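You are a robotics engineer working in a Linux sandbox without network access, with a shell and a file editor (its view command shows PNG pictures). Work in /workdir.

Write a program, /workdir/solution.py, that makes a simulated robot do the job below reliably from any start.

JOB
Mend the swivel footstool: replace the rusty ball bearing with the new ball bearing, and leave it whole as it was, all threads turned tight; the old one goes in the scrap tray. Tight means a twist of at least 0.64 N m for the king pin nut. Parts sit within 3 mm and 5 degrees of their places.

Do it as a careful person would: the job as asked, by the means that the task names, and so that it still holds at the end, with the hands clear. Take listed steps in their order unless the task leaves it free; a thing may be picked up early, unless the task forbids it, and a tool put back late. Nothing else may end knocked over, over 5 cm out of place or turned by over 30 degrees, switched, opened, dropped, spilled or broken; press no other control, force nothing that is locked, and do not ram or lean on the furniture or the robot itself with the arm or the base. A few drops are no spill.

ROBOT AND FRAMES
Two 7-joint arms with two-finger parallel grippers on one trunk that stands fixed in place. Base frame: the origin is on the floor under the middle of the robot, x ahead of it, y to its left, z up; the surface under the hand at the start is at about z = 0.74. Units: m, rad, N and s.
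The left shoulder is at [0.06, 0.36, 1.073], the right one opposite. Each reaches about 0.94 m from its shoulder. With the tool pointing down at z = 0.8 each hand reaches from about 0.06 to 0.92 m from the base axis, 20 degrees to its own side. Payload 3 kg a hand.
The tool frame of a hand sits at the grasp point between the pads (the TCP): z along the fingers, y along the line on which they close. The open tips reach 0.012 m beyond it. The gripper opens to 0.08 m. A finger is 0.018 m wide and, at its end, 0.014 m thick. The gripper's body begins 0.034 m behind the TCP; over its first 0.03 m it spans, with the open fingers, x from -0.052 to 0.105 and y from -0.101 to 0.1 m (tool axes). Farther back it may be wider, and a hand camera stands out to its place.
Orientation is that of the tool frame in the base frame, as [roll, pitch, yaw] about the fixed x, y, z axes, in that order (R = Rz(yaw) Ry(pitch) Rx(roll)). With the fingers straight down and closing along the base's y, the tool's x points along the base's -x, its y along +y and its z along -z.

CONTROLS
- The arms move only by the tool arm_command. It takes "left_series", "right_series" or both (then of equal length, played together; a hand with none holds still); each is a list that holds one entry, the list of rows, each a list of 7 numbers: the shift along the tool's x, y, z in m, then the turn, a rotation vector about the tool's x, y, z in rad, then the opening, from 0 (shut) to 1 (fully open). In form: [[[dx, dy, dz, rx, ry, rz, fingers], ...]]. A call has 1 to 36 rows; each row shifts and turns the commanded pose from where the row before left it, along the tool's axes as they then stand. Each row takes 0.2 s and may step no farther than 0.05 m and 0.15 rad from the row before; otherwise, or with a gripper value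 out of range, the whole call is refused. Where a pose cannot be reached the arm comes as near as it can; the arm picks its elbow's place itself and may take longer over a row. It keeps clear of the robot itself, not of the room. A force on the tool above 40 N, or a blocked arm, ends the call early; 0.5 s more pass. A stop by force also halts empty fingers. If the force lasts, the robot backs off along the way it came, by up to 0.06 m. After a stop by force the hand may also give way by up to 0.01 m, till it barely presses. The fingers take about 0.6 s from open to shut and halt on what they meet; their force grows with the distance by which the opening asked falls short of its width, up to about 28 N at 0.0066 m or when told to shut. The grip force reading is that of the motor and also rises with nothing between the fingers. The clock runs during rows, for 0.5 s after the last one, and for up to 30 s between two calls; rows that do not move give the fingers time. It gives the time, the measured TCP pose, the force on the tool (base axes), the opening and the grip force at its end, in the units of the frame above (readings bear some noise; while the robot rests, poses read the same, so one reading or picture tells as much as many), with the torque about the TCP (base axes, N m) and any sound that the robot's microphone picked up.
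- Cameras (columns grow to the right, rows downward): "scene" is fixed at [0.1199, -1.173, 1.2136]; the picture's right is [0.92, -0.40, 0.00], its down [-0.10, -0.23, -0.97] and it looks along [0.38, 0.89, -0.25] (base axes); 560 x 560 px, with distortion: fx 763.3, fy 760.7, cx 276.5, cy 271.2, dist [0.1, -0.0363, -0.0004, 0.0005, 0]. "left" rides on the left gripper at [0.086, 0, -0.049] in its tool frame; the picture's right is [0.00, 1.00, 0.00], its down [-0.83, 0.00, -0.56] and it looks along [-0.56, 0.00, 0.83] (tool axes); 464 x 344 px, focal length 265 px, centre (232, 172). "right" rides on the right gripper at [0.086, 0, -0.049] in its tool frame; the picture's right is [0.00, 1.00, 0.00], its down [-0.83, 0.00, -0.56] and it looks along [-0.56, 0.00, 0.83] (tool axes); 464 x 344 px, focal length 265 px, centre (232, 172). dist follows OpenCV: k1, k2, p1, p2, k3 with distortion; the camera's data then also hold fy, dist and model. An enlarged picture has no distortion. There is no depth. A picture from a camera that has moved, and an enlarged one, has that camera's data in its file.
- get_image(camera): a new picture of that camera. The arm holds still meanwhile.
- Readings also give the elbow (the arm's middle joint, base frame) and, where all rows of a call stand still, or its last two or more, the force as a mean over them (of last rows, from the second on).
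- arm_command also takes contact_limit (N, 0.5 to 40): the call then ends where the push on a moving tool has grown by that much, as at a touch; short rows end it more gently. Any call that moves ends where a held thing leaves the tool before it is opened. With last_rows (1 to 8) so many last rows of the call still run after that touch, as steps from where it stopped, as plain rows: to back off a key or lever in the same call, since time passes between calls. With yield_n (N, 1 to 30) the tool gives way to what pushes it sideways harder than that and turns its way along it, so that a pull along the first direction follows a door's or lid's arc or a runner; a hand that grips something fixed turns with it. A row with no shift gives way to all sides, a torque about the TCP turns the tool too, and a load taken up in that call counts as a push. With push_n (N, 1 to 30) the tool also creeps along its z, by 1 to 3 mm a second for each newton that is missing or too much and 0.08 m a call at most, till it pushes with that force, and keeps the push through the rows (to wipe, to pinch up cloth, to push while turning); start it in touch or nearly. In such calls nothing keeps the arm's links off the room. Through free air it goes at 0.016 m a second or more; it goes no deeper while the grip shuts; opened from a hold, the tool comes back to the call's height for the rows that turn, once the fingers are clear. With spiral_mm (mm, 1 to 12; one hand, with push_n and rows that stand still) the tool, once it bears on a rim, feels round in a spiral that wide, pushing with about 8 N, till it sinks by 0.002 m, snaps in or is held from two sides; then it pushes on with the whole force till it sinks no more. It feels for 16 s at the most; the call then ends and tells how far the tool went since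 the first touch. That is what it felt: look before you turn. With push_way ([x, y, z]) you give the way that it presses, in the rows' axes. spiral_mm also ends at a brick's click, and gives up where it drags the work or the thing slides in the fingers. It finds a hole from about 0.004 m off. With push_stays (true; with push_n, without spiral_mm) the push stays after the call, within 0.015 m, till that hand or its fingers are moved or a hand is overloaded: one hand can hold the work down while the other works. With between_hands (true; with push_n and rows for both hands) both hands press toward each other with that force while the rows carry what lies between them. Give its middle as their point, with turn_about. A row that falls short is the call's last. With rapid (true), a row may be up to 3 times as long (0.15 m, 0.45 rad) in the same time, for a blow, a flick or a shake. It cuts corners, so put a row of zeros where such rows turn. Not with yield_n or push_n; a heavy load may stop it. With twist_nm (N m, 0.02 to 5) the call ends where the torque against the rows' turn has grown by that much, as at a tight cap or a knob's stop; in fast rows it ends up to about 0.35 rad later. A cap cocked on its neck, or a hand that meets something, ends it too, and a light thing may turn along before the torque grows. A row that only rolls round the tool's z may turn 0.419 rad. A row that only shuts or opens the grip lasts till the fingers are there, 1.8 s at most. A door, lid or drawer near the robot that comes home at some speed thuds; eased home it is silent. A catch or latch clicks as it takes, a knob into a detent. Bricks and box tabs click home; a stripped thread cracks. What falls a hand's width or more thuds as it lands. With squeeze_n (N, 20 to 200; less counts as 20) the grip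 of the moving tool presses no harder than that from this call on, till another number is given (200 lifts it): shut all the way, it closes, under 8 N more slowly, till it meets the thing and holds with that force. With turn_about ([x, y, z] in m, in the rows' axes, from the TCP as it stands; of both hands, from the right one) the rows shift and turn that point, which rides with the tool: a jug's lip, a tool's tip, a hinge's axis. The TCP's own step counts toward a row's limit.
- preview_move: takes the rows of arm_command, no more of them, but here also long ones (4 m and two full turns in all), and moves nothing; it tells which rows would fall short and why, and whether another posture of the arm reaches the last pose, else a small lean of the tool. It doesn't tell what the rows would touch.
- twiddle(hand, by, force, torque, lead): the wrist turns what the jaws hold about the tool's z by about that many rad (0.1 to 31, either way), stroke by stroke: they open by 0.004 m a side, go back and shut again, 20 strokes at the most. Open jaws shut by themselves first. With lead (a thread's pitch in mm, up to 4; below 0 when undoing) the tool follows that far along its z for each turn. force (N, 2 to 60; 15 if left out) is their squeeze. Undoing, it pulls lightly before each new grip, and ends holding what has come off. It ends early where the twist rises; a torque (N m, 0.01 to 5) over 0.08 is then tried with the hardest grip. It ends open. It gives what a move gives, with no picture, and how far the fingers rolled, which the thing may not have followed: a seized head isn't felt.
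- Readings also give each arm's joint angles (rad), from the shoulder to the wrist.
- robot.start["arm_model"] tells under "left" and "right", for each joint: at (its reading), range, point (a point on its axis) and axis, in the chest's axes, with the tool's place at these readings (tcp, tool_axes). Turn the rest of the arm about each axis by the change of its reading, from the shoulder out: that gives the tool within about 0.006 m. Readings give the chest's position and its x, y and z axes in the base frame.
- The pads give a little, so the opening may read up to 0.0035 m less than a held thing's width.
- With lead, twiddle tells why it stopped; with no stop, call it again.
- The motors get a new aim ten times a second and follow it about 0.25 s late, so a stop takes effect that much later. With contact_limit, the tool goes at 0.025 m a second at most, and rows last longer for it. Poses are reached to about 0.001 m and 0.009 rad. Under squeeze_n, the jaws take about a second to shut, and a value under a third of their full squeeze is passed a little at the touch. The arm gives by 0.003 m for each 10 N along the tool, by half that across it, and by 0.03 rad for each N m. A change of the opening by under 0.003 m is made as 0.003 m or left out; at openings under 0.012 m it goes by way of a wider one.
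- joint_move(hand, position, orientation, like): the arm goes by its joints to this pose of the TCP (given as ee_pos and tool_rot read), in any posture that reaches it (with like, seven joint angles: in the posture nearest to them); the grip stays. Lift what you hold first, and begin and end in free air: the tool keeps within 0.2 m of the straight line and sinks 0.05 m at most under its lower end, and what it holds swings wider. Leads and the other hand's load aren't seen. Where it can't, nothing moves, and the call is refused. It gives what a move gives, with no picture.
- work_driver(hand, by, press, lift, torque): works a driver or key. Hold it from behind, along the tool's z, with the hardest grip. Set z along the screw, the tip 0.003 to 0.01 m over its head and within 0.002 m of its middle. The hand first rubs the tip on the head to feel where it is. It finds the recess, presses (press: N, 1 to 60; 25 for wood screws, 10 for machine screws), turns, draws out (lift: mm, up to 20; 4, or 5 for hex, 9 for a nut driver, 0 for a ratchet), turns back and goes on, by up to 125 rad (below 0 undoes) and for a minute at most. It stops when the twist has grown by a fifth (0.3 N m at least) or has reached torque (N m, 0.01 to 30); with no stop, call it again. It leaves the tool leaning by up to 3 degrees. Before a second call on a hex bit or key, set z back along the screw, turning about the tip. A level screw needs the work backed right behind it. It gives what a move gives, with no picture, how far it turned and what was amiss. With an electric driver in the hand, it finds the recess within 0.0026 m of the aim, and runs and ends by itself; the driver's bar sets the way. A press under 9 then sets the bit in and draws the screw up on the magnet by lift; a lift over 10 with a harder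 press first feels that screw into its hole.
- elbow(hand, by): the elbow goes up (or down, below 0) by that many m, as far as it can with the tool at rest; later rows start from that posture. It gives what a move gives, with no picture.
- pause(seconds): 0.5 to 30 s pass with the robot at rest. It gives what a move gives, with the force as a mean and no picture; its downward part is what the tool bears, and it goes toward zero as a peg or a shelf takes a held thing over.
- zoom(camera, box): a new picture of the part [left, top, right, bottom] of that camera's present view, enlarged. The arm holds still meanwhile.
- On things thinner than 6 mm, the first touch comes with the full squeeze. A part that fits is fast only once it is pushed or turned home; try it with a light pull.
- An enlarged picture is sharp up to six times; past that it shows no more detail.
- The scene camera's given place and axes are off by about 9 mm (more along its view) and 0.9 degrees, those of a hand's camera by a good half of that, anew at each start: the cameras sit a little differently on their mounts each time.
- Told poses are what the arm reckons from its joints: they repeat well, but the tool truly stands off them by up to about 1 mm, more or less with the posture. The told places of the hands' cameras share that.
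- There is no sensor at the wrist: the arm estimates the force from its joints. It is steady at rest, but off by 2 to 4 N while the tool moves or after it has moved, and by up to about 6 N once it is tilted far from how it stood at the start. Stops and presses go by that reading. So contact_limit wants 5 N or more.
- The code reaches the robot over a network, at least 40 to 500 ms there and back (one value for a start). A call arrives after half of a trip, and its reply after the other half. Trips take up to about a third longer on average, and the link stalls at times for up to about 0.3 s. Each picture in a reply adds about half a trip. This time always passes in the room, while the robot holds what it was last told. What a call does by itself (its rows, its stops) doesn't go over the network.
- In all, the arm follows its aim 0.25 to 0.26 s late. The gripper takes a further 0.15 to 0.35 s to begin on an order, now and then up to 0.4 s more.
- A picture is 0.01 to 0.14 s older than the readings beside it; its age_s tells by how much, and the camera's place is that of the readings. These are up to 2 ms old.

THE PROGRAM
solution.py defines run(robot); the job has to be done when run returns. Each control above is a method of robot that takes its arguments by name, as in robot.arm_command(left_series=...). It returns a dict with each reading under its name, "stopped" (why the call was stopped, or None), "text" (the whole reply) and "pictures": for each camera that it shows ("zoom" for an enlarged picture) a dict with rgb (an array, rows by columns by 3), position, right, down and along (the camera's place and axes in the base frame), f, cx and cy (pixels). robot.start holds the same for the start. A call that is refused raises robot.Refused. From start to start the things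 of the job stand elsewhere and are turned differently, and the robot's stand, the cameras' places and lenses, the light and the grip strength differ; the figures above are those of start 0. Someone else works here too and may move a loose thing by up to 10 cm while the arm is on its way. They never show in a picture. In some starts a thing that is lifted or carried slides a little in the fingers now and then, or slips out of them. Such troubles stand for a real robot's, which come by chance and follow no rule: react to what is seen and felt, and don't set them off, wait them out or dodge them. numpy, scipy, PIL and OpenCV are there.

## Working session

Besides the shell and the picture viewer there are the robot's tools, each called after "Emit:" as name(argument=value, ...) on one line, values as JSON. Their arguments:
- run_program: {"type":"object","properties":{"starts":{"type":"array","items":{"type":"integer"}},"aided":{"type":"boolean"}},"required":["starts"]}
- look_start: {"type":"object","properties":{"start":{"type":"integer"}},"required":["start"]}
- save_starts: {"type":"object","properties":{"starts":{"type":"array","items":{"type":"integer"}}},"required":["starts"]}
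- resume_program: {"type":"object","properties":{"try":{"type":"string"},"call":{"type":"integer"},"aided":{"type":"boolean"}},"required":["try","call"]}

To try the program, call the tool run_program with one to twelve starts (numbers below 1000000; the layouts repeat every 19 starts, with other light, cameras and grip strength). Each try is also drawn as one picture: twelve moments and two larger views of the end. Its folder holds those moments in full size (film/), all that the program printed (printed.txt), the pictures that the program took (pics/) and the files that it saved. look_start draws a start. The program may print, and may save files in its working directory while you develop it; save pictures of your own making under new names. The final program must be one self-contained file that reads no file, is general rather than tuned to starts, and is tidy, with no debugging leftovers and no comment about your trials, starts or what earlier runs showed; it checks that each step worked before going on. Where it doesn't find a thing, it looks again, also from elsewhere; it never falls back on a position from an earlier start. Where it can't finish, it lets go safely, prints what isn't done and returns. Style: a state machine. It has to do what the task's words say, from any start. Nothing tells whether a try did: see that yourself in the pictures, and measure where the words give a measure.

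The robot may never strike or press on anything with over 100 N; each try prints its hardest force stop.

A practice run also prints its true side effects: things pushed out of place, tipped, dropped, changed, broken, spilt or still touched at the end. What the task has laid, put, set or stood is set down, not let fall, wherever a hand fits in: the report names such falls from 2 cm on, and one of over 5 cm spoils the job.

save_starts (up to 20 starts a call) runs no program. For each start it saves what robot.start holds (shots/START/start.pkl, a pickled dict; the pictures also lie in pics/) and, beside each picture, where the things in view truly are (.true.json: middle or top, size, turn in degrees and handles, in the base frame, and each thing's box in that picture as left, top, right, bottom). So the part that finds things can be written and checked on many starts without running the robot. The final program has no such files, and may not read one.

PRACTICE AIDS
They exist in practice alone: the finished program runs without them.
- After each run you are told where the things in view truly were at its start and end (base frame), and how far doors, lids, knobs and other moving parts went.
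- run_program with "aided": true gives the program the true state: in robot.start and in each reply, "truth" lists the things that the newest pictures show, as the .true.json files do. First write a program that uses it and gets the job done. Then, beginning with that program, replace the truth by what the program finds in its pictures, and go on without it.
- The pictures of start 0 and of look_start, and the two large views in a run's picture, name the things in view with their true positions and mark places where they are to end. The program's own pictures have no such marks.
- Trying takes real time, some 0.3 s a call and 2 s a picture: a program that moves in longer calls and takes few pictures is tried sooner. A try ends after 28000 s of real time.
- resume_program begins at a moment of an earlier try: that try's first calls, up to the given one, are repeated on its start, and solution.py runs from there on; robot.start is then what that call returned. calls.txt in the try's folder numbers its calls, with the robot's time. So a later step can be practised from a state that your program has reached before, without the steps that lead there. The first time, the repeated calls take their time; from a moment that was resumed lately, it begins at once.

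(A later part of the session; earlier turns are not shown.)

```bash
cd /workdir && sed -n 1,380p src/p6_job.py
```

```text
# ---------------------------------------------------------------- the job

PITCH = 0.0015
PRESS, PRESS_RADIUS = 34.0, 0.08
JAW_CLEAR = 0.022
TRAY_FLOOR = 0.004
TWIST_AIM, TWIST_ENOUGH, TWIST_LOOSE = 1.2, 1.0, 0.4
MOST_VISITS = 20


class Job(Bench):
    """The states of the job. Each does its step, checks it and names the next one."""

    def __init__(self, robot):
        super().__init__(robot)
        self.mishaps = (Setback, robot.Refused, np.linalg.LinAlgError, cv2.error)
        self.interrupted = None
        self.failed_strokes = 0
        self.seat_on_base = 0.0
        self.nut_tight = False

    def run(self):
        state, visits = self.survey, Counter()
        state = _resume(self, state)  #dbg
        while state:
            _state(self, state)  #dbg
            if state not in (self.recover, self.tidy):
                self.interrupted = state
            visits[state] += 1
            try:
                if visits[state] > MOST_VISITS:
                    raise Stuck("it does not come right")
                state = state()
            except self.mishaps as setback:
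                log("SETBACK", setback, "" if isinstance(setback, Setback) else _tb.format_exc())  #dbg
                print(f"Trying again, since {setback}.")
                state = self.recover
            except Stuck as reason:
                log("STUCK", reason)  #dbg
                print(f"Leaving a step undone, since {reason}.")
                visits.clear()
                state = self.skip_step()

    # ---- the stool

    def over_pin(self, height, roll=0.0):
        return self.over(self.left, self.stool[:3, 3], height, roll)

    def seat_of(self, thing, yaw=0.0):
        """The pose of a part in its place on the stool."""
        return pose(*self.stool[:2, 3], self.stool[2, 3] + thing.seated, yaw)

    def is_seated(self, thing):
        return (thing.on_stool and thing.place is not None
                and abs(thing.place[2, 3] - self.seat_of(thing)[2, 3]) < 0.0022)

    def seat_yaw(self):
        """The seat's turn when it stands on the base as it did at first."""
        return yaw_of(self.base.place) + self.seat_on_base

    def follow_stool(self, axis):
        """Notes where the king pin, with all that is on it, now stands."""
        self.stool[:2, 3] = axis[:2, 3]
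        for thing in self.things:
            if thing.on_stool and thing.place is not None:
                thing.place[:2, 3] = axis[:2, 3]

    def sight_axis(self, thing, height=0.0, spread=UPRIGHT, heights=(0.0,)):
        """Finds the king pin, or the nut at about this height on it, from where the left hand is."""
        guess = raised(self.seat_of(thing), height)
        for reach in (0.004, 0.02):
            found = self.sight(self.left, thing, guess, reach, None, spread, None, heights)
            if found:
                thing.place = level(found.place)
                self.follow_stool(thing.place)
                return thing.place
        thing.lose(guess)
        raise Setback(f"the {thing.name} is not where it was")

    def sight_cross(self):
        arm, cross = self.left, self.cross
        self.use(arm, self.over_pin(0.1))
        guess = self.seat_of(cross, yaw_of(cross.place))
        found = self.sight(arm, cross, guess, 0.006, 0.1) or self.sight(arm, cross, guess, 0.03, pi / 4)
        if not found:
            cross.lose(guess)
            raise Setback("the cross is not where it was")
        cross.place = level(found.place)

    def sight_base(self):
        """Notes how the base's feet are turned, within an eighth of a turn of how they were."""
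        arm, base = self.left, self.base
        guess = pose(*self.stool[:2, 3], TABLE + base.height, yaw_of(base.place))
        for roll in (0.0, -1.0, 1.0):
            self.use(arm, self.over_pin(0.15, roll) @ pose(-0.04))
            found = self.sight(arm, base, guess, 0.004, pi / 4, least=0.3)
            if found:
                base.place = level(found.place)
                return

    def swivel(self, yaw):
        """Grips the seat on the stool and swivels it, with the cross under it, to this turn."""
        arm, seat = self.left, self.seat
        turned = self.seat_of(seat, yaw)
        self.fetch(arm, seat, [turned], lift=False)
        arm.go(turned @ inverse(self.seat_of(seat, yaw_of(seat.place))) @ arm.aim)
        seat.place = level(arm.pose @ arm.held)
        self.cross.place = self.seat_of(self.cross, yaw)

    # ---- states: taking stock

    def survey(self):
        """Maps the table and finds the stool, the spanner, the new bearing and the tray."""
        self.seat.on_stool = True
        for arm, lookout in self.lookouts:
            self.use(arm, lookout)
            for opening in (0.0, arm.FULL_OPENING):
                arm.set_fingers(opening)
                self.table.add(arm.look())
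            if lookout[0, 3] > 0.6:
                for thing in [self.seat] if arm is self.left else [self.spanner, self.new, self.tray]:
                    if thing.place is None:
                        self.scan(arm, thing)
        for thing in (self.seat, self.new, self.spanner, self.tray):
            if thing.place is None:
                self.search(thing)
        return self.study_spanner

    def study_spanner(self):
        """Calibrates the right camera on the spanner."""
        self.calibrate(self.right, self.spanner, self.spanner.shape,
                       [(0, -0.02, 0.26), (-50, 0.0, 0.2), (30, 0.0, 0.2), (90, 0.02, 0.2), (150, 0.04, 0.2),
                        (60, 0.0, 0.27)], 0.0005)
        return self.study_seat

    def study_seat(self):
        """Tells the seat's two ends apart by the corners of its slots, and calibrates the left camera on them."""
        seat, arm = self.seat, self.left
        self.use(arm, self.over(arm, seat.place[:3, 3], 0.17) @ pose(-0.02))
        view = arm.look(surroundings(SLOTS, seat.place, 0.02))
        fits = [locate(view, SLOTS, [seat.place @ pose(z=height, yaw=way + turn) for turn in (-0.08, 0, 0.08)
                                     for height in (-0.006, 0.006)], 0.02, 0.0012, ROUGHLY) for way in (0, pi)]
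        log("seat ways", [(fmt(f.place), round(float(f.quality), 2)) for f in fits])  #dbg
        best = max(fits, key=lambda fit: fit.quality)
        if best.quality < SURE:
            seat.lose(seat.place)
            raise Setback("the seat is not where it was")
        seat.place = pose(*best.place[:2, 3], seat.place[2, 3], yaw_of(best.place))
        self.calibrate(arm, seat, SLOTS, [(0, -0.02, 0.17), (-70, 0.0, 0.08), (-150, 0.0, 0.08),
                                          (-100, -0.02, 0.17), (20, 0.0, 0.08), (95, 0.0, 0.08)], 0.0005)
        self.stool = raised(seat.place, -seat.seated)
        self.base.place = seat.place.copy()
        for thing in (self.nut, self.cross, self.ring, self.rusty, self.pin):
            thing.on_stool, thing.place = True, self.seat_of(thing, yaw_of(seat.place))
        return self.lift_seat

    # ---- states: taking the stool apart

    def lift_seat(self):
        """Swivels the seat until an arm of the cross points at the right shoulder, lifts it off and lays it aside."""
        arm = self.left
        if self.seat.on_stool:
            toward = bearing_to(self.stool[:3, 3], self.right.shoulder)
            self.swivel(self.seat_yaw() + wrap(toward - self.seat_yaw(), pi / 2))
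            self.lift(arm)
        if arm.load:
            self.put_aside(arm)
        return self.study_nut

    def study_nut(self):
        """Feels the height of the nut, refines the camera's mount on its sharp edges, and looks at the base.

        The mount also tells how near to its jaw the spanner must be held for the camera to see it.
        """
        arm, nut = self.left, self.nut
        arm.opening = 0.006
        self.use(arm, self.over_pin(0.05))
        self.sight_axis(nut, 0.0, LYING, (-0.002, 0.0, 0.002))
        arm.go(self.over_pin(TIPS + 0.008))
        touched = arm.feel((0, 0, -0.016), 6.0, 0.0015)
        felt = arm.pose[2, 3] - TIPS
        log("nut felt at", felt, "seen at", nut.place[2, 3])  #dbg
        arm.go(self.over_pin(0.05))
        if not touched or abs(felt - nut.place[2, 3]) > 0.004:
            raise Setback("the nut is not felt where it is seen")
        nut.place[2, 3] = felt
        arm.opening = 0.05
        self.calibrate(arm, nut, NUT, [(0, 0.0, 0.03), (-90, 0.0, 0.03), (-180, 0.0, 0.03), (-150, 0.055, 0.03),
                                       (-60, 0.0, 0.13), (30, 0.055, 0.03), (90, 0.0, 0.03)], 0.0001)
        self.stool[2, 3] = nut.place[2, 3]
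        self.follow_stool(nut.place)
        self.spanner.hold_at(max(self.spanner.grips[0][0, 3], arm.camera.place()[0, 3] - 0.005))
        seat_yaw = self.seat_yaw()
        self.sight_base()
        self.seat_on_base = seat_yaw - yaw_of(self.base.place)
        return self.loosen_nut

    def loosen_nut(self):
        """Works the spanner until the nut turns freely; where that cannot be told, the fingers try it."""
        if self.failed_strokes % 3 == 2:
            self.failed_strokes += 1
            return self.unscrew_nut
        swing, twist = self.work_spanner(radians(45), 3.0)
        if twist < TWIST_LOOSE or swing > radians(35):
            self.failed_strokes = 0
            return self.unscrew_nut
        return self.loosen_nut

    def unscrew_nut(self):
        """Spins the loosened nut off with the fingers and lays it aside."""
        arm, nut = self.left, self.nut
        if arm.load is self.spanner:
            self.put_aside(arm)
        if nut.on_stool and not arm.load:
            before = self.fingers_round_nut(0.003)
            self.twiddle(-8.0 if before < 0.001 else -16.0)
            if arm.squeeze < 5 or abs(arm.width - nut.width) > 0.004:
                arm.go(raised(arm.aim, 0.02), 0.005)
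                risen = self.nut_height(before + 0.002) > before + 0.001
                return self.unscrew_nut if risen or before > 0.001 else self.loosen_nut
            arm.load, arm.opening, arm.makeshift = nut, 0.0, False
            arm.held = pose(y=arm.midline) @ inverse(nut.grips[0])
        if nut.on_stool:
            self.lift(arm)
        if arm.load:
            self.put_aside(arm)
        self.failed_strokes = 0
        return self.strip_pin

    def strip_pin(self):
        """Takes the cross, the ring and the rusty bearing off the king pin, one at a time."""
        arm = self.left
        if not arm.load:
            thing = next((thing for thing in (self.cross, self.ring, self.rusty) if thing.on_stool), None)
            if thing is None:
                return self.scrap_bearing
            self.fetch(arm, thing)
        elif arm.load.on_stool:
            self.lift(arm)
        if arm.load is self.rusty:
            return self.scrap_bearing
        self.put_aside(arm)
        return self.strip_pin

    def tray_places(self):
        """Places on the tray's floor, turned so that the fingers open along its length."""
        floor = raised(self.tray.place, TRAY_FLOOR + self.rusty.height - self.tray.height)
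        return [floor @ pose(yaw=way + turn) for turn in (0, -0.3, 0.3) for way in (-pi / 2, pi / 2)]

    def is_scrapped(self):
        rusty, tray = self.rusty, self.tray
        if rusty.place is None or tray.place is None:
            return False
        x, y, z = (inverse(tray.place) @ rusty.place)[:3, 3]
        return abs(x) < 0.036 and abs(y) < 0.026 and z < -0.005 and tilt_of(rusty.place) < radians(10)

    def scrap_bearing(self):
        """Lays the rusty bearing in the scrap tray."""
        if self.is_scrapped():
            return self.stack_pin
        if self.tray.place is None:
            self.search(self.tray)
        arm, place = self.carrier(self.rusty, self.tray_places())
        self.fetch(arm, self.rusty)
        self.use(arm, raised(place @ inverse(arm.held), 0.13))
        self.confirm(arm, self.tray)
        carrier, place = self.carrier(self.rusty, self.tray_places())
        if carrier is arm:
            self.set_down(arm, place)
        return self.scrap_bearing

    # ---- states: putting it together

    def stack_pin(self):
        """Puts the new bearing, the ring and the cross on the king pin, one at a time."""
        arm = self.left
        thing = next((thing for thing in (self.new, self.ring, self.cross) if not self.is_seated(thing)), None)
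        if thing is None:
            return self.start_nut
        if thing is self.cross:
            yaw = yaw_of(thing.home)
            self.fetch(arm, thing, [self.seat_of(thing, yaw)])
        else:
            self.fetch(arm, thing)
            yaw = yaw_of(self.over_pin(0.0) @ arm.held)
        self.line_up(yaw)
        self.lower_into_place(self.seat_of(thing, yaw), thing.height - thing.seated)
        thing.on_stool = True
        self.release(arm)
        self.confirm(arm, thing)
        if not self.is_seated(thing):
            raise Setback(f"the {thing.name} does not sit in its place")
        return self.stack_pin

    def line_up(self, yaw):
        """Brings the part in hand over the king pin, and looks at both."""
        arm = self.left
        self.use(arm, pose(*self.stool[:2, 3], self.stool[2, 3] + 0.06, yaw) @ inverse(arm.held))
        if not self.check_grip(arm) or tilt_of(arm.held) > radians(8):
            self.put_aside(arm)
            raise Setback("the part sits badly in the fingers")
        self.sight_axis(self.pin)

    def lower_into_place(self, place, depth):
        """Lowers the part in hand by this depth, over the king pin or into the cross's holes."""
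        arm, thing = self.left, self.left.load
        hand = place @ inverse(arm.held)
        arm.go(raised(hand, depth + 0.01))
        arm.settle(raised(hand, depth + 0.003))
        spirals = [3.0, 5.0]
        for _ in range(8):
            before = arm.pose[2, 3]
            touched = arm.feel_to(hand[2, 3] - 0.007, 8.0)
            blocked = before - arm.pose[2, 3] < 0.0006
            log("inserted", touched, np.round(1000 * (arm.pose - hand)[:3, 3], 1), arm.force)  #dbg
            if touched and arm.pose[2, 3] < hand[2, 3] + (0.003 if blocked else 0.0015):
                return
            if not touched or (blocked and not spirals):
                break
            if blocked:
                arm.play([arm.aim] * 2, push_n=8.0, spiral_mm=spirals.pop(0))
                arm.aim = arm.pose
                log("spiral", fmt(arm.pose), DBG.reply["stopped"])  #dbg
        arm.go(raised(arm.aim, hand[2, 3] + depth + 0.01 - arm.pose[2, 3]), 0.004)
        self.put_aside(arm)
        raise Setback(f"the {thing.name} does not go into its place")

    def start_nut(self):
        """Sets the nut on the king pin and turns it until the thread holds it."""
        arm, nut = self.left, self.nut
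        if nut.on_stool:
            if arm.load:
                self.release(arm)
            return self.run_nut_down
        self.fetch(arm, nut)
        if not self.is_seated(self.cross):
            return self.stack_pin
        yaw = yaw_of(self.over_pin(0.0, radians(105)) @ arm.held)
        self.line_up(yaw)
        hand = raised(self.seat_of(nut, yaw), nut.height) @ inverse(arm.held)
        arm.go(raised(hand, 0.01))
        arm.settle(raised(hand, 0.003))
        nut.on_stool = arm.feel_to(hand[2, 3] - 0.007)
        log("nut on pin", nut.on_stool, np.round(1000 * (arm.pose - hand)[:3, 3], 1), arm.force)  #dbg
        if nut.on_stool:
            start = arm.aim @ arm.held
            arm.play([raised(start @ pose(yaw=-angle), -0.002 - PITCH * angle / (2 * pi)) @ inverse(arm.held)
                      for angle in np.linspace(0, radians(300), 40)])
            log("turned", fmt(start), fmt(arm.pose @ arm.held), arm.force, arm.torque)  #dbg
            arm.go(arm.pose)
            nut.on_stool = arm.feel((0, 0, 0.005), 6.0, 0.001)
        if not nut.on_stool:
            arm.go(raised(arm.aim, 0.02))
            raise Setback("the thread has not taken the nut")
        log("pulled", fmt(arm.pose @ arm.held))  #dbg
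        return self.start_nut

    def run_nut_down(self):
        """Spins the nut down with the fingers until it sits."""
        arm, nut = self.left, self.nut
        if not nut.on_stool:
            return self.start_nut
        before = self.fingers_round_nut(0.0)
        stopped = self.twiddle(min(16.0, 2 * pi * max(before, 0.0) / PITCH + 2.0), torque=0.15)
        arm.go(raised(arm.aim, 0.02), 0.005)
        after = self.nut_height(max(0.0, before - 0.003))
        return self.tighten_nut if stopped and after < 0.001 else self.run_nut_down

    def tighten_nut(self):
        """Works the spanner until the twist is well over what is asked."""
        _, twist = self.work_spanner(radians(-50), TWIST_AIM)
        self.nut_tight = twist >= TWIST_ENOUGH
        return self.return_spanner if self.nut_tight else self.tighten_nut

    def is_returned(self):
        spanner = self.spanner
        return spanner.place is not None and (spanner.home is None or (
            distance(spanner.place, spanner.home) < 0.025
            and abs(wrap(yaw_of(spanner.place) - yaw_of(spanner.home))) < radians(12)))
```

```bash
cd /workdir && sed -n 380,740p src/p6_job.py
```

```text
    def return_spanner(self):
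        """Lays the spanner back where it was taken from."""
        spanner = self.spanner
        if self.is_returned():
            return self.fit_seat
        home = pose(*spanner.home[:2, 3], TABLE + spanner.height, yaw_of(spanner.home))
        arm, place = self.carrier(spanner, [home])
        self.fetch(arm, spanner, [place])
        self.set_down(arm, place)
        return self.return_spanner

    def fit_seat(self):
        """Lowers the seat's pegs into the cross."""
        arm, seat = self.left, self.seat
        if self.is_seated(seat):
            return self.swivel_seat
        if seat.on_stool:
            self.fetch(arm, seat)
        if arm.load:
            self.put_aside(arm)
        self.nut_height(0.0)
        self.sight_base()
        self.sight_cross()
        yaw = self.seat_yaw() + wrap(yaw_of(self.cross.place) - self.seat_yaw(), pi / 2)
        place = pose(*self.cross.place[:2, 3], self.seat_of(seat)[2, 3], yaw)
        self.fetch(arm, seat, [place, self.seat_of(seat, self.seat_yaw())])
        self.use(arm, raised(place @ inverse(arm.held), 0.04))
        self.check_grip(arm)
        self.lower_into_place(place, 0.012)
        seat.place, seat.on_stool = level(arm.pose @ arm.held), True
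        return self.swivel_seat

    def swivel_seat(self):
        """Swivels the seat back to how it stood, lets go and looks whether it sits."""
        arm, seat = self.left, self.seat
        if not arm.load and not self.is_seated(seat):
            return self.fit_seat
        if not arm.load and abs(wrap(yaw_of(seat.place) - self.seat_yaw())) < radians(2.5):
            return self.finish
        self.swivel(self.seat_yaw())
        self.release(arm)
        self.confirm(arm, seat)
        return self.swivel_seat

    def finish(self):
        """Lays down whatever is still in hand, takes the hands clear and tells how the job stands."""
        with suppress(*self.mishaps):
            self.leave_stool()
        for arm, step in product(self.arms, (self.let_go, self.park)):
            with suppress(*self.mishaps):
                step(arm)
        steps = {"the rusty bearing is not in the tray": self.is_scrapped(),
                 "the new bearing is not in the stool": self.new.on_stool,
                 "the nut is not tightened": self.nut_tight,
                 "the spanner is not back in its place": self.is_returned(),
                 "the seat is not back on": self.nut_tight and self.is_seated(self.seat)}
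        undone = [text for text, done in steps.items() if not done]
        print("Not done: " + "; ".join(undone) + "." if undone else "The footstool is mended.")
        log("FINISH", undone)  #dbg
        return None

    # ---- the spanner

    def steadying_pose(self):
        """Where the right hand's fingertips rest on the cross."""
        arm, cross = self.right, self.cross.place
        toward = bearing_to(cross[:3, 3], arm.shoulder)
        way = toward + wrap(yaw_of(cross) - toward, pi / 2)
        point = transform(pose(*cross[:3, 3], way), (PRESS_RADIUS, 0, 0.015))
        hands = [self.over(arm, point, 0.0) @ pose(pitch=-radians(lean)) for lean in (38, 45, 52)]
        return next((hand for hand in hands if arm.stretch(hand) < 0.69), hands[-1])

    def spanner_hand(self, side, swing=0.0, back=0.0, up=0.0):
        """The hand's pose with the jaw on one of the nut's six sides, swung round it, drawn back or lifted."""
        jaw = self.nut.place @ pose(z=up, yaw=pi / 6 + side * pi / 3 + swing) @ pose(-back)
        return jaw @ pose(yaw=-self.spanner.jaw_turn, pitch=radians(0.5)) @ inverse(self.left.held)

    def plan_stroke(self, swing):
        """The side of the nut to work from, and how much of the swing the arms allow from there.

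        A stroke is best when it is long enough, and pushes the stool along the steadied arm of the cross.
        Only where there is no such stroke is the arm taken to the very end of its reach.
        """
        arm, nut = self.left, self.nut.place[:3, 3]
        steadied = bearing_to(nut, self.steadying_pose()[:3, 3])
        hardest = radians(10 if swing > 0 else 28)

        def handle(side, angle):
            return wrap(bearing_to(nut, self.spanner_hand(side, angle)[:3, 3]) - steadied - pi)

        def possible(side, angle, stretch, margin):
            hands = [self.spanner_hand(side, angle, back) for back in (0.0, JAW_CLEAR)]
            return -radians(52) < handle(side, angle) < radians(85) and all(
                arm.reaches(hand, stretch, margin) and arm.roll(hand) > arm.roll_range[0] for hand in hands)

        for least, *limits in ((radians(12), 0.71, -0.12), (radians(5), 0.716, -0.2)):
            strokes = []
            for side in range(6):
                *_, end = 0.0, *takewhile(lambda angle: possible(side, angle, *limits), np.linspace(0, swing, 26))
                if abs(end) > least:
                    peak = handle(side, np.clip(end, -hardest, hardest))
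                    strokes.append((min(abs(end), radians(20)) * (1 + 0.6 * abs(math.sin(peak))), side, end))
            log("strokes", [(round(math.degrees(handle(s[1], 0))), round(math.degrees(s[2]))) for s in sorted(strokes, reverse=True)], "failed", self.failed_strokes)  #dbg
            if strokes:
                return sorted(strokes, reverse=True)[self.failed_strokes % len(strokes)][1:]
        raise Stuck("the spanner cannot be brought to the nut")

    def sight_nut(self, side):
        """Looks at the nut past the spanner in hand, from near where the jaw will go on."""
        arm, hand = self.left, self.spanner_hand(side, up=0.03)
        self.use(arm, min((hand @ pose(-0.03, aside) for aside in (-0.032, 0.032)), key=arm.stretch))
        self.sight_axis(self.nut, self.nut.place[2, 3] - self.stool[2, 3], LYING)

    def ready_spanner(self, swing):
        """Brings the spanner over the nut; gives the side to work from and the swing that it allows."""
        arm, spanner = self.left, self.spanner
        if arm.load is None:
            self.sight_cross()
        self.fetch(arm, spanner)
        _checkpoint(self)  #dbg
        arm.go(raised(arm.aim, max(0.0, self.safe_height(arm) - arm.aim[2, 3])))
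        if not self.check_grip(arm) or tilt_of(arm.held) > radians(10):
            spanner.balance(arm.held[2, 0])
            self.put_aside(arm)
            raise Setback("the spanner sits badly in the fingers")
        self.sight_nut(self.plan_stroke(swing)[0])
        return self.plan_stroke(swing)

    def seat_jaw(self, side):
        """Slides the jaw onto the nut, weaving a little so that its tips find the flats."""
        arm = self.left
        self.travel(arm, self.spanner_hand(side, 0, JAW_CLEAR + 0.002, 0.015))
        self.check_grip(arm)
        arm.settle(self.spanner_hand(side, 0, JAW_CLEAR + 0.002, 0.004), 0.001)
        arm.settle(self.spanner_hand(side, 0, JAW_CLEAR), 0.0005)
        ahead = (self.spanner_hand(side) - self.spanner_hand(side, 0, 1.0))[:3, 3]
        across = np.cross([0, 0, 1], ahead)

        def missing():
            return (self.spanner_hand(side) - arm.pose)[:3, 3] @ ahead

        for sway in (0.0012, 0.002, 0.0025):
            start, rest = arm.aim, missing() - 0.011
            arm.play([pose(*(ahead * rest * k / 20 + across * sway * math.sin(k * pi / 2))) @ start
                      for k in range(1, 21)], contact_limit=10.0)
            log("weave %.1f" % (1000 * missing()), arm.force)  #dbg
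            if missing() < 0.0135:
                break
            arm.settle(self.spanner_hand(side, 0, JAW_CLEAR), 0.0005)
        for _ in range(2):
            if missing() > 0.0015:
                arm.feel(ahead * (missing() - 0.0003), 8.0)
        log("jaw in %.1f" % (1000 * missing()), arm.force)  #dbg

    def sight_jaw(self):
        """Where the spanner's jaw is, by a look at how it sits in the fingers."""
        arm = self.left
        held = self.sight_load(arm)
        if held is None:
            raise Setback("the spanner's jaw is not to be seen")
        return arm.pose @ held @ pose(yaw=self.spanner.jaw_turn)

    def is_round_nut(self, jaw):
        """Tells whether the nut is well inside a jaw at this pose, and square with it."""
        jaw = inverse(self.nut.place) @ jaw
        log("jaw offset", 1000 * jaw[:3, 3], "turn %.1f" % math.degrees(wrap(yaw_of(jaw) - pi / 6, pi / 3)))  #dbg
        return (np.linalg.norm(jaw[:2, 3]) < 0.004 and abs(jaw[2, 3]) < 0.005
                and abs(wrap(yaw_of(jaw) - pi / 6, pi / 3)) < radians(10))

    def follow_jaw(self, jaw):
        """Notes how far the stool has slid with the jaw, while an arm of its cross stayed under the right hand."""
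        pressed = self.right.pose[:3, 3]
        turn = bearing_to(jaw[:3, 3], pressed) - bearing_to(self.stool[:3, 3], pressed)
        log("slid", 1000 * (jaw - self.stool)[:2, 3])  #dbg
        self.cross.place = self.cross.place @ pose(yaw=turn)
        self.follow_stool(jaw)

    def draw_jaw(self):
        """Draws the jaw right off the nut before lifting it, since it would bind if it tilted."""
        arm = self.left
        jaw = level(arm.pose @ arm.held) @ pose(yaw=self.spanner.jaw_turn)
        arm.go(pose(*(-JAW_CLEAR * jaw[:3, 0])) @ arm.aim, 0.003)
        arm.go(raised(arm.aim, 0.03), 0.005)

    def steady_stool(self, swing):
        """Presses on the cross with the right hand, down and against the push that the spanner will give."""
        arm, hand = self.right, self.steadying_pose()
        arm.opening = 0.005
        self.travel(arm, pose(*(-0.08 * level(hand)[:3, 0])) @ raised(hand, 0.07))
        arm.go(raised(hand, 0.008))
        for _ in range(2):
            touched = arm.feel_to(hand[2, 3] - 0.014)
            if arm.pose[2, 3] < hand[2, 3] + 0.003:
                break
        log("steady", touched, fmt(arm.pose), fmt(hand), arm.stretch(hand))  #dbg
        if not touched:
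            raise Setback("the right hand missed the cross")
        axis = self.nut.place[:3, 3]
        outward = pose(yaw=bearing_to(axis, hand[:3, 3]))[:3, 0]
        push = pose(yaw=bearing_to(axis, self.left.pose[:3, 3]) + math.copysign(pi / 2, swing) + swing / 4)[:3, 0]
        wanted = np.r_[arm.force[:2], PRESS] + 9.0 * (push @ outward) * outward
        for _ in range(3):
            lack = wanted - arm.force
            arm.go(pose(*(-(lack @ outward) * outward / 3000 - [0, 0, lack[2] / 1700])) @ arm.aim, 0.002)
            log("press", arm.force, wanted, fmt(arm.pose), fmt(arm.aim))  #dbg

    def leave_stool(self):
        arm = self.right
        if (self.stool is not None and not arm.load and distance(arm.pose, self.stool) < 0.12
                and arm.pose[2, 3] > PIN_TOP - 0.02 and tilt_of(arm.pose) > radians(30)):
            arm.go(raised(arm.pose, 0.01), 0.004)
            arm.go(pose(*(-0.15 * level(arm.aim)[:3, 0])) @ raised(arm.aim, 0.07))

    def swing_spanner(self, swing, limit):
        """Swings the spanner round the nut and eases off again; gives the angle and the twist at the stroke's end.

        The stroke ends early where the twist reaches the limit, or the shank prises the fingers apart.
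        """
        arm, axis = self.left, pose(*self.nut.place[:3, 3])
        start, way = arm.aim, np.sign(swing)
        arm.play([start] * 2)
        force, torque, width = arm.force, arm.torque, arm.width
        twists, angle = [0.0], 0.0
        widths = []  #dbg
        while angle < abs(swing) and np.mean(twists[-2:]) < limit and arm.width < width + 0.0015:
            angle = min(abs(swing), angle + (0.03 if twists[-1] > limit - 0.4 else 0.06))
            if arm.play([axis @ pose(yaw=way * angle) @ inverse(axis) @ start]):
                raise Setback("the spanner's stroke was stopped")
            moment = arm.torque - torque + np.cross(arm.pose[:3, 3] - axis[:3, 3], arm.force - force)
            twists.append(-way * moment[2])
            widths.append(1000 * (arm.width - width))  #dbg
        log("twists", np.array(twists), "to %.1f°" % math.degrees(angle), "right", self.right.force, "widths", np.array(widths))  #dbg
        eased = axis @ pose(yaw=-way * 0.025 * max(twists[-1], 0.5)) @ inverse(axis) @ arm.pose
        arm.go(eased @ pose(yaw=-way * (arm.width - width) / self.spanner.width), 0.003)
        log("eased", arm.width, arm.force - force, arm.torque - torque)  #dbg
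        return angle, np.mean(twists[-2:])

    def work_spanner(self, swing, limit):
        """One stroke of the spanner on the steadied stool; gives its angle and the twist at its end."""
        side, allowed = self.ready_spanner(swing)
        self.failed_strokes += 1
        try:
            self.seat_jaw(side)
            if not self.is_round_nut(self.sight_jaw()):
                raise Setback("the jaw did not go onto the nut")
            self.steady_stool(swing)
            angle, twist = self.swing_spanner(allowed, limit)
            jaw = self.sight_jaw()
            self.follow_jaw(jaw)
        finally:
            if self.left.load:
                self.draw_jaw()
        self.leave_stool()
        if swing < 0:
            self.sight_nut(side)
            if not self.is_round_nut(jaw):
                raise Setback("the jaw came off the nut")
        if angle >= abs(allowed):
            self.failed_strokes = 0
        return angle, twist

    # ---- the nut between the fingers

    def twiddle(self, turn, **options):
        arm = self.left
        reply = self.robot.twiddle(hand=arm.side, by=turn, lead=math.copysign(PITCH * 1000, turn), force=20, **options)
        arm.take_reply(reply)
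        arm.aim, arm.opening = arm.pose, arm.width
        log("twiddle", turn, fmt(arm.pose), arm.width, arm.squeeze, reply["stopped"], reply.get("fingers rolled"), reply.get("strokes"))  #dbg
        return reply["stopped"]

    def nut_height(self, expected):
        """Measures how far the nut stands over its seat on the king pin."""
        arm, nut = self.left, self.nut
        arm.opening = nut.width + 0.012
        self.use(arm, self.over_pin(0.045))
        return self.sight_axis(nut, expected, LYING, np.arange(-0.004, 0.0041, 0.002))[2, 3] - self.stool[2, 3]

    def fingers_round_nut(self, deeper):
        """Lowers the open fingers round the nut, deeper if there is room; gives its height over its seat."""
        arm, nut = self.left, self.nut
        height = self.nut_height(nut.place[2, 3] - self.stool[2, 3])
        plan = self.plan_grip(arm, nut, nut.grips)
        if not plan:
            raise Stuck("the nut is out of reach")
        self.lower_fingers(arm, nut, raised(arm.gripping(*plan), -np.clip(height, 0.0, deeper)), 0.013)
        return height

    # ---- states: when things go wrong

    def recover(self):
        """Takes empty hands clear and finds what has gone missing."""
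        self.leave_stool()
        for arm in self.arms:
            if not arm.load and arm.pose[2, 3] < 0.93:
                arm.set_fingers(max(arm.opening, arm.width + 0.012))
                arm.go(raised(arm.aim, 0.03), 0.008)
        for thing in self.things:
            missing = thing.place is None and thing.last_seen is not None and not self.holder(thing)
            if missing and not self.lies_on_stool(thing):
                self.search(thing)
                if thing.on_stool and self.stool is not None:
                    self.follow_stool(thing.place)
        return self.tidy

    def lies_on_stool(self, thing):
        """Looks whether a part that went missing over the stool has come to rest on the king pin."""
        if self.stool is None or thing.seated is None or distance(thing.last_seen, self.stool) > 0.05:
            return False
        arm = self.left
        if not arm.load:
            arm.opening = arm.FULL_OPENING
        self.use(arm, self.over_pin(thing.seated + thing.standoff + 0.04))
        found = self.sight(arm, thing, self.seat_of(thing), 0.006, None, ROUGHLY, None, (0.0, 0.004, 0.008, 0.012))
        if (found and distance(found.place, self.stool) < 0.004 and tilt_of(found.place) < radians(3)
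                and found.place[2, 3] > self.seat_of(thing)[2, 3] - 0.003):
            thing.place, thing.on_stool = level(found.place), True
        return thing.place is not None

    def tidy(self):
        """Takes up a fallen thing that leans on or lies over another; then goes back to the interrupted state."""
        thing = next((thing for thing in self.lying() if thing.grips and self.is_askew(thing)
                      and not (thing is self.rusty and self.is_scrapped())), None)
        if thing is None:
            return self.interrupted
        for arm in self.arms:
            if arm.load:
                self.put_aside(arm)
        self.pick_up(self.left, thing)
        for arm in self.arms:
            if arm.load:
                self.put_aside(arm, self.left)
        return self.recover

    def skip_step(self):
        """The state after a step that is left undone: the next one if the stool can be made whole without it."""
        for thing in self.things:
            thing.last_seen = None
        return {self.scrap_bearing: self.stack_pin,
                self.return_spanner: self.fit_seat}.get(self.interrupted, self.finish)

    def let_go(self, arm):
        """Lays down the thing in hand: on a free spot if that can be done, and else where it is."""
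        if arm.load and not arm.load.on_stool:
            with suppress(Stuck, *self.mishaps):
                self.put_aside(arm)
        if arm.load:
            arm.feel_to(TABLE + TIPS + TIP_GAP)
            self.release(arm)


def run(robot):
    Job(robot).run()
```

```bash
cd /workdir && cat src/p1_shapes.py; cat dev/dbg.py; cat resume.sh; cat build.sh
```

```text
# ---------------------------------------------------------------- shapes

Outline = namedtuple("Outline", "points tangents walls slack")
FINGER_SECTIONS = ([(-0.001, -0.013), (0.015, -0.013), (0.017, 0.012), (-0.001, 0.012)],
                   [(-0.001, 0.012), (0.017, 0.008), (0.045, 0.035), (0.0, 0.035)])


def line(start, end, count, z=0.0):
    start, end = np.array([*start, z]), np.array([*end, z])
    points = start + np.linspace(0.08, 0.92, count)[:, None] * (end - start)
    return points, np.tile((end - start) / np.linalg.norm(end - start), (count, 1)), np.zeros((count, 3))


def arc(radius, count, centre=(0, 0), degrees=(0, 360), z=0.0):
    angles = np.radians(np.interp(np.arange(count) + 0.5, [0, count], degrees))
    cos, sin, zero = np.cos(angles), np.sin(angles), np.zeros(count)
    points = np.stack([centre[0] + radius * cos, centre[1] + radius * sin, zero + z], 1)
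    return points, np.stack([-sin, cos, zero], 1), np.zeros((count, 3))


def lower_edge(curve, depth):
    """The foot of the wall under a curve that runs anticlockwise round a thing."""
    points, tangents, _ = curve
    return points - [0, 0, depth], tangents, np.cross(tangents, [0, 0, 1])


def moved(curves, matrix):
    turn = matrix[:3, :3].T
    return [(transform(matrix, points), tangents @ turn, walls @ turn) for points, tangents, walls in curves]


def repeated(curves, times):
    return [curve for k in range(times) for curve in moved(curves, pose(yaw=2 * pi * k / times))]


def outline(curves, slack=0.3):
    """Joins curves drawn in millimetres; slack is how far the true edges may stray from them."""
    points, tangents, walls = (np.vstack(column) for column in zip(*curves))
    return Outline(points / 1000, tangents, walls, slack / 1000)


def slot(y):
    return [line((-33, y - 14), (27.7, y - 14), 14), line((-33, y + 14), (27.7, y + 14), 14),
            line((-40, y - 7), (-40, y + 7), 5),
            arc(7, 3, (-33, y + 7), (90, 180)), arc(7, 3, (-33, y - 7), (180, 270)),
            arc(12.3, 5, (27.7, y + 1.7), (0, 90)), arc(12.3, 5, (27.7, y - 1.7), (270, 360))]


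SLOTS = outline(slot(29) + slot(-29))
SEAT = outline(slot(29) + slot(-29) + [arc(115, 110, z=-2)], slack=2.0)
NUT_FLAT = line((8.63, -5), (8.63, 5), 8)
NUT = outline(repeated([NUT_FLAT, lower_edge(NUT_FLAT, 8.15)], 6) + [arc(5.33, 24)], slack=0.2)
PIN = outline([arc(4, 28), lower_edge(arc(5, 28), 2.2), lower_edge(arc(5, 28), 8)], slack=0.2)
FEET = outline(repeated([line((70, -13), (140, -13), 10), line((140, -13), (140, 13), 4),
                         line((140, 13), (70, 13), 10)], 4), slack=1.5)
JAW_TURN = radians(16)
JAW_CURVES = moved([line((-5, 8.9), (13.7, 8.9), 14), line((-5, -8.9), (13.7, -8.9), 14),
                    line((-9.3, 1.5), (-5, 8.9), 5), line((-9.3, -1.5), (-5, -8.9), 5),
                    arc(19.3, 42, (-1.85, 0), (50, 310))], pose(yaw=JAW_TURN))
JAW = outline(JAW_CURVES + moved([arc(19.3, 20, (-1.85, 0), (115, 215))], pose(yaw=JAW_TURN)), slack=0.4)
SHANK = [line((x0, side * w0 - 2.3), (x1, side * w1 - 2.3), count, z=-2) for side in (-1, 1)
         for x0, w0, x1, w1, count in ((-165, 7.6, -100, 8.2, 16), (-100, 8.2, -40, 9, 14), (-40, 9, -22, 11.2, 5))]
SPANNER = outline(JAW_CURVES + SHANK + [arc(14, 22, (-185, -2.3), z=4), arc(9.8, 16, (-185, -2.3), z=4)], slack=1.0)
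TRAY_SIDES = [line((-60, -50), (60, -50), 16), line((60, -50), (60, 50), 14)]
TRAY = outline(repeated(TRAY_SIDES + [lower_edge(side, 25) for side in TRAY_SIDES]
                        + [line((-57, -47), (57, -47), 16), line((57, -47), (57, 47), 14)], 2), slack=1.0)


def disc(radius, bore, thickness):
    rim = arc(radius, 56)
    return outline([rim, lower_edge(rim, thickness), arc(bore, 28)])


BEARING = disc(25, 6.5, 7.5)
RING = disc(28, 6.5, 9)
CROSS_EDGES = [line((12, -12), (90, -12), 16), line((90, -12), (90, 12), 5), line((90, 12), (12, 12), 16)]
CROSS = outline(repeated(CROSS_EDGES + [lower_edge(edge, 8) for edge in CROSS_EDGES] + [arc(4.5, 12, (75, 0))], 4)
                + [arc(6.6, 16)], slack=0.4)


MIRROR = np.diag([1.0, -1.0, 1.0, 1.0])

# The base's feet, gussets, column and cup, as points under the top of the king pin.
BASE_BODY = outline(repeated([line((15, y), (145, y), 22, -114) for y in (-13, 0, 13)]
                             + [line((15, 0), (15 + reach, 0), 5, -55 - 1.2 * reach) for reach in range(5, 50, 8)], 4)
                    + [arc(17, 12, z=z) for z in range(-140, -40, 15)] + [arc(31, 28, z=z) for z in (-48, -36)]).points
SEAT_BODY = outline([arc(radius, radius // 2) for radius in range(20, 110, 15)]).points


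def carried(shape, matrix):
    """An outline as it lies in another frame."""
    return Outline(*moved([shape[:3]], matrix)[0], shape.slack)


def surroundings(shape, place, margin):
    """Points that frame an outline, with a margin all round."""
    points = transform(place, shape.points)
    return np.vstack([points + [dx, dy, 0] for dx in (-margin, margin) for dy in (-margin, margin)])


class Thing:
    """A thing of the job: its shape, how it is held, and where it is thought to be.

    height:    of its top face over the table it lies on
    cell:      the grid on which its outline is matched from close by
    period:    the turn after which it looks the same, 0 if it is round
    footprint: discs (x, radius) that cover it and the open fingers round it
    grips:     poses of the hand in its frame; width is what the fingers then span
    standoff:  how far over a grip the hand must be to see all of it
    seated:    the height of its top face over the king pin's top, on the stool
    tumbles:   how it may lie after a fall: its tilt, and which of its sides is down, in degrees
    """

    def __init__(self, name, shape, height, cell, period, footprint, grips=(), width=0.0, standoff=0.06,
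                 seated=None, detail=None, tumbles=()):
        self.name, self.shape, self.height, self.cell, self.period = name, shape, height, cell, period
        self.footprint, self.grips, self.width, self.standoff = footprint, grips, width, standoff
        self.seated, self.detail, self.tumbles = seated, detail or shape, list(tumbles)
        self.place = self.last_seen = self.home = None
        self.on_stool = False
        self.failed_grips = []

    def lose(self, last_seen):
        self.place, self.last_seen = None, last_seen

    def points(self):
        return transform(self.place, self.shape.points)

    def makeshift_grips(self):
        """Grips that serve to bring it out of a tight spot."""
        return [grip @ pose(pitch=radians(lean)) for lean in (0, -10, -18, 15, 30) for grip in self.grips]

    def turn_step(self, cell):
        """A turn that is small enough for matching on this grid."""
        points, tangents = self.shape.points - self.shape.points.mean(0), self.shape.tangents
        return 1.6 * cell / max(np.abs((points * tangents).sum(1)).max(), 5 * cell)

    def turns(self, cell, span=None):
        """The turns to try in matching, over the span or all round."""
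        if not self.period:
            return [0.0]
        step = self.turn_step(cell)
        if span is None:
            return list(np.arange(0, self.period, step))
        count = math.ceil(span / step)
        return list(np.arange(-count, count + 1) * step)

    def flat_rests(self, cell):
        """Its poses when it lies flat on a surface at height 0."""
        return [pose(z=self.height, yaw=turn) for turn in self.turns(cell)]

    def tipped_rests(self, cell):
        """Its poses when it leans or stands on edge on a surface at height 0."""
        rests = []
        for tilt, side in np.radians(self.tumbles):
            tipped = pose(pitch=tilt) @ pose(yaw=side)
            height = self.height * tipped[2, 2] - transform(tipped, self.shape.points * [1, 1, 0])[:, 2].min()
            rests += [pose(z=height, yaw=yaw) @ tipped for yaw in np.arange(0, 2 * pi, self.turn_step(cell))]
        return rests

    def alike(self, place):
        """The poses in which the thing lies just as it does in this one."""
        step = {0: pi / 12, pi / 3: pi / 3}.get(self.period, 2 * pi)
        return [place @ pose(yaw=k * step) for k in range(round(2 * pi / step))]


class Spanner(Thing):
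    """The spanner, whose jaw points to the other side when it has fallen on its back."""

    def __init__(self):
        super().__init__("spanner", SPANNER, 0.0064, 0.0015, 2 * pi,
                         [(0, 0.035), (-0.08, 0.045), (-0.13, 0.035), (-0.18, 0.03)],
                         grips=[pose(-0.082, -0.0023, 0.007, pi)], width=0.018, standoff=0.12, detail=JAW,
                         tumbles=[*product((10, 22), (0, 180)), *product((30, 55), (90, 270))])
        self.jaw_turn = JAW_TURN

    def turn_over(self):
        self.shape, self.detail = carried(self.shape, MIRROR), carried(self.detail, MIRROR)
        self.grips, self.jaw_turn = [MIRROR @ self.grips[0] @ MIRROR], -self.jaw_turn

    def makeshift_grips(self):
        grips = super().makeshift_grips()
        return grips + [self.grips[0] @ pose(yaw=pi) @ inverse(self.grips[0]) @ grip for grip in grips]

    def hold_at(self, along):
        self.grips = [pose(np.clip(along, -0.09, -0.072), *self.grips[0][1:3, 3], pi)]

    def balance(self, droop):
        """Moves the grip along the shank, toward the end that has sunk."""
        self.hold_at(self.grips[0][0, 3] - math.copysign(0.005, droop))

    def on_edge(self, middle, yaw):
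        """Its pose when it stands on edge, with its middle over this point."""
        return pose(*middle[:2], middle[2], yaw - pi / 2, pi / 2) @ pose(yaw=pi / 2) @ pose(0.092)


np.set_printoptions(precision=2, suppress=True, linewidth=200)
import pickle as _pk, time as _tm
class _D:
    def __init__(s): s.reply={}; s.n=0; s.truth=[]; s.f=open('log.txt','w'); s.meta=[]; s.t0=_tm.time()
    def picture(s,reply,arm):
        s.n+=1; s.truth=reply.get('truth',[])
        p=[v for v in reply['pictures'].values()][0]
        s.meta.append(dict(n=s.n,side=arm.side,width=arm.width,mount=arm.camera.mount.copy(),on_hand=arm.camera.on_hand,hand=arm.pose,tints=list(arm.camera.table_tints),position=np.array(p['position']),f=p['f'],truth=s.truth))
        _pk.dump(s.meta,open('meta.pkl','wb'))
    def true(s,name):
        return ' '.join('TRUE(%s %s° tilt %s)'%(' '.join('%.0f'%(1000*c) for c in t['centre']),t['yaw'],t['tilt']) for t in s.truth if t['name']==_NAMES.get(name) and 'centre' in t)
_NAMES={'seat':'round wooden seat','nut':'king pin nut','cross':'seat cross','ring':'bearing ring','rusty bearing':'rusty ball bearing','new bearing':'new ball bearing','spanner':'spanner','tray':'scrap tray','base':'footstool base','king pin':'footstool base'}
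DBG=_D()
def log(*a): print('%6.1f p%d'%(DBG.reply.get('time',0),DBG.n),*a,file=DBG.f,flush=True)
def fmt(T): return 'None' if T is None else '(%.1f %.1f %.1f|%.1f° t%.1f)'%(*(T[:3,3]*1000),math.degrees(yaw_of(T)),math.degrees(tilt_of(T)))
import faulthandler as _fh, traceback as _tb, resource as _rs
_fh.enable(DBG.f)
RESUME=None; STOP_AT=None; CALL0=0
_STATIC={'name','shape','height','cell','period','footprint','grips','width','standoff','seated','detail','robot','team','lookouts','things','arms','sweep','mishaps','roll_sense','tumbles','mishaps'}
class _Proxy:
    def __init__(s,r): s._r=r; s.n=CALL0; s.start=r.start; s.Refused=r.Refused
    def __getattr__(s,k):
        f=getattr(s._r,k)
        def g(**kw):
            s.n+=1
            return f(**kw)
        return g
def _objs(job): return {**{'T'+t.name:t for t in job.things+[job.base]},**{'A'+a.side:a for a in job.arms},**{'C'+a.side:a.camera for a in job.arms},'table':job.table,'job':job}
def _state(job,state,stop=True):
    DBG.state=state
    log('STATE',state.__name__,'call',job.robot.n,'real %.0f'%(_tm.time()-DBG.t0),'rss %d'%(_rs.getrusage(0).ru_maxrss/1000))
    objs=_objs(job); it=job.interrupted; job.interrupted=it and it.__name__; ids={id(o):k for k,o in objs.items()}
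    class P(_pk.Pickler):
        def persistent_id(s,o): return ids.get(id(o))
    data={k:{a:(tuple(v) if isinstance(v,Outline) else v) for a,v in o.__dict__.items() if (a not in _STATIC or (a=='width' and k[0]=='A') or (k=='Tspanner' and a in('shape','detail','grips'))) and not (k=='table' and a=='points')} for k,o in objs.items()}
    with open('state_%d.pkl'%job.robot.n,'wb') as f: P(f).dump((state.__name__,data))
    job.interrupted=it
    if stop and state.__name__==STOP_AT: raise _Done()
class _Done(Exception): pass
def _resume(job,state):
    DBG.job=job
    if not RESUME: return state
    objs=_objs(job)
    class U(_pk.Unpickler):
        def persistent_load(s,k): return objs[k]
    name,data=U(open(RESUME,'rb')).load()
    for k,d in data.items(): objs[k].__dict__.update(d)
    job.spanner.shape,job.spanner.detail=Outline(*job.spanner.shape),Outline(*job.spanner.detail)
    job.interrupted=job.interrupted and getattr(job,job.interrupted)
    for a in job.arms: a.read(DBG.now)
    return getattr(job,name)
_run=run
def run(robot):
    robot=_Proxy(robot); DBG.now=robot.start
    if RESUME: robot.start=_pk.load(open(RESUME.rsplit('/',1)[0]+'/start.pkl','rb'))
    _pk.dump({k:v for k,v in robot.start.items()},open('start.pkl','wb'))
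    try: _run(robot)
    except _Done: pass
    except BaseException:
        log(_tb.format_exc()); raise
    log('END real %.0f'%(_tm.time()-DBG.t0))
def _checkpoint(job): _state(job,DBG.state,False)
#!/bin/bash
# ./resume.sh run call [stop_state] [extra]
cd /workdir
d=$(ls -d /workdir/runs/$1*); echo "RESUME='$d/state_$2.pkl'; CALL0=$2; STOP_AT='$3'" > /tmp/res.py
[ -n "$4" ] && cat $4 >> /tmp/res.py
./build.sh /tmp/res.py
#!/bin/bash
# ./build.sh [extra]  -> development build; ./build.sh final -> clean build
cd /workdir
if [ "$1" = final ]; then cat src/p[0-9]*.py | grep -v '#dbg$' > solution.py
else cat src/p[0-9]*.py dev/dbg.py $1 > solution.py; fi
python3 -m py_compile solution.py
```

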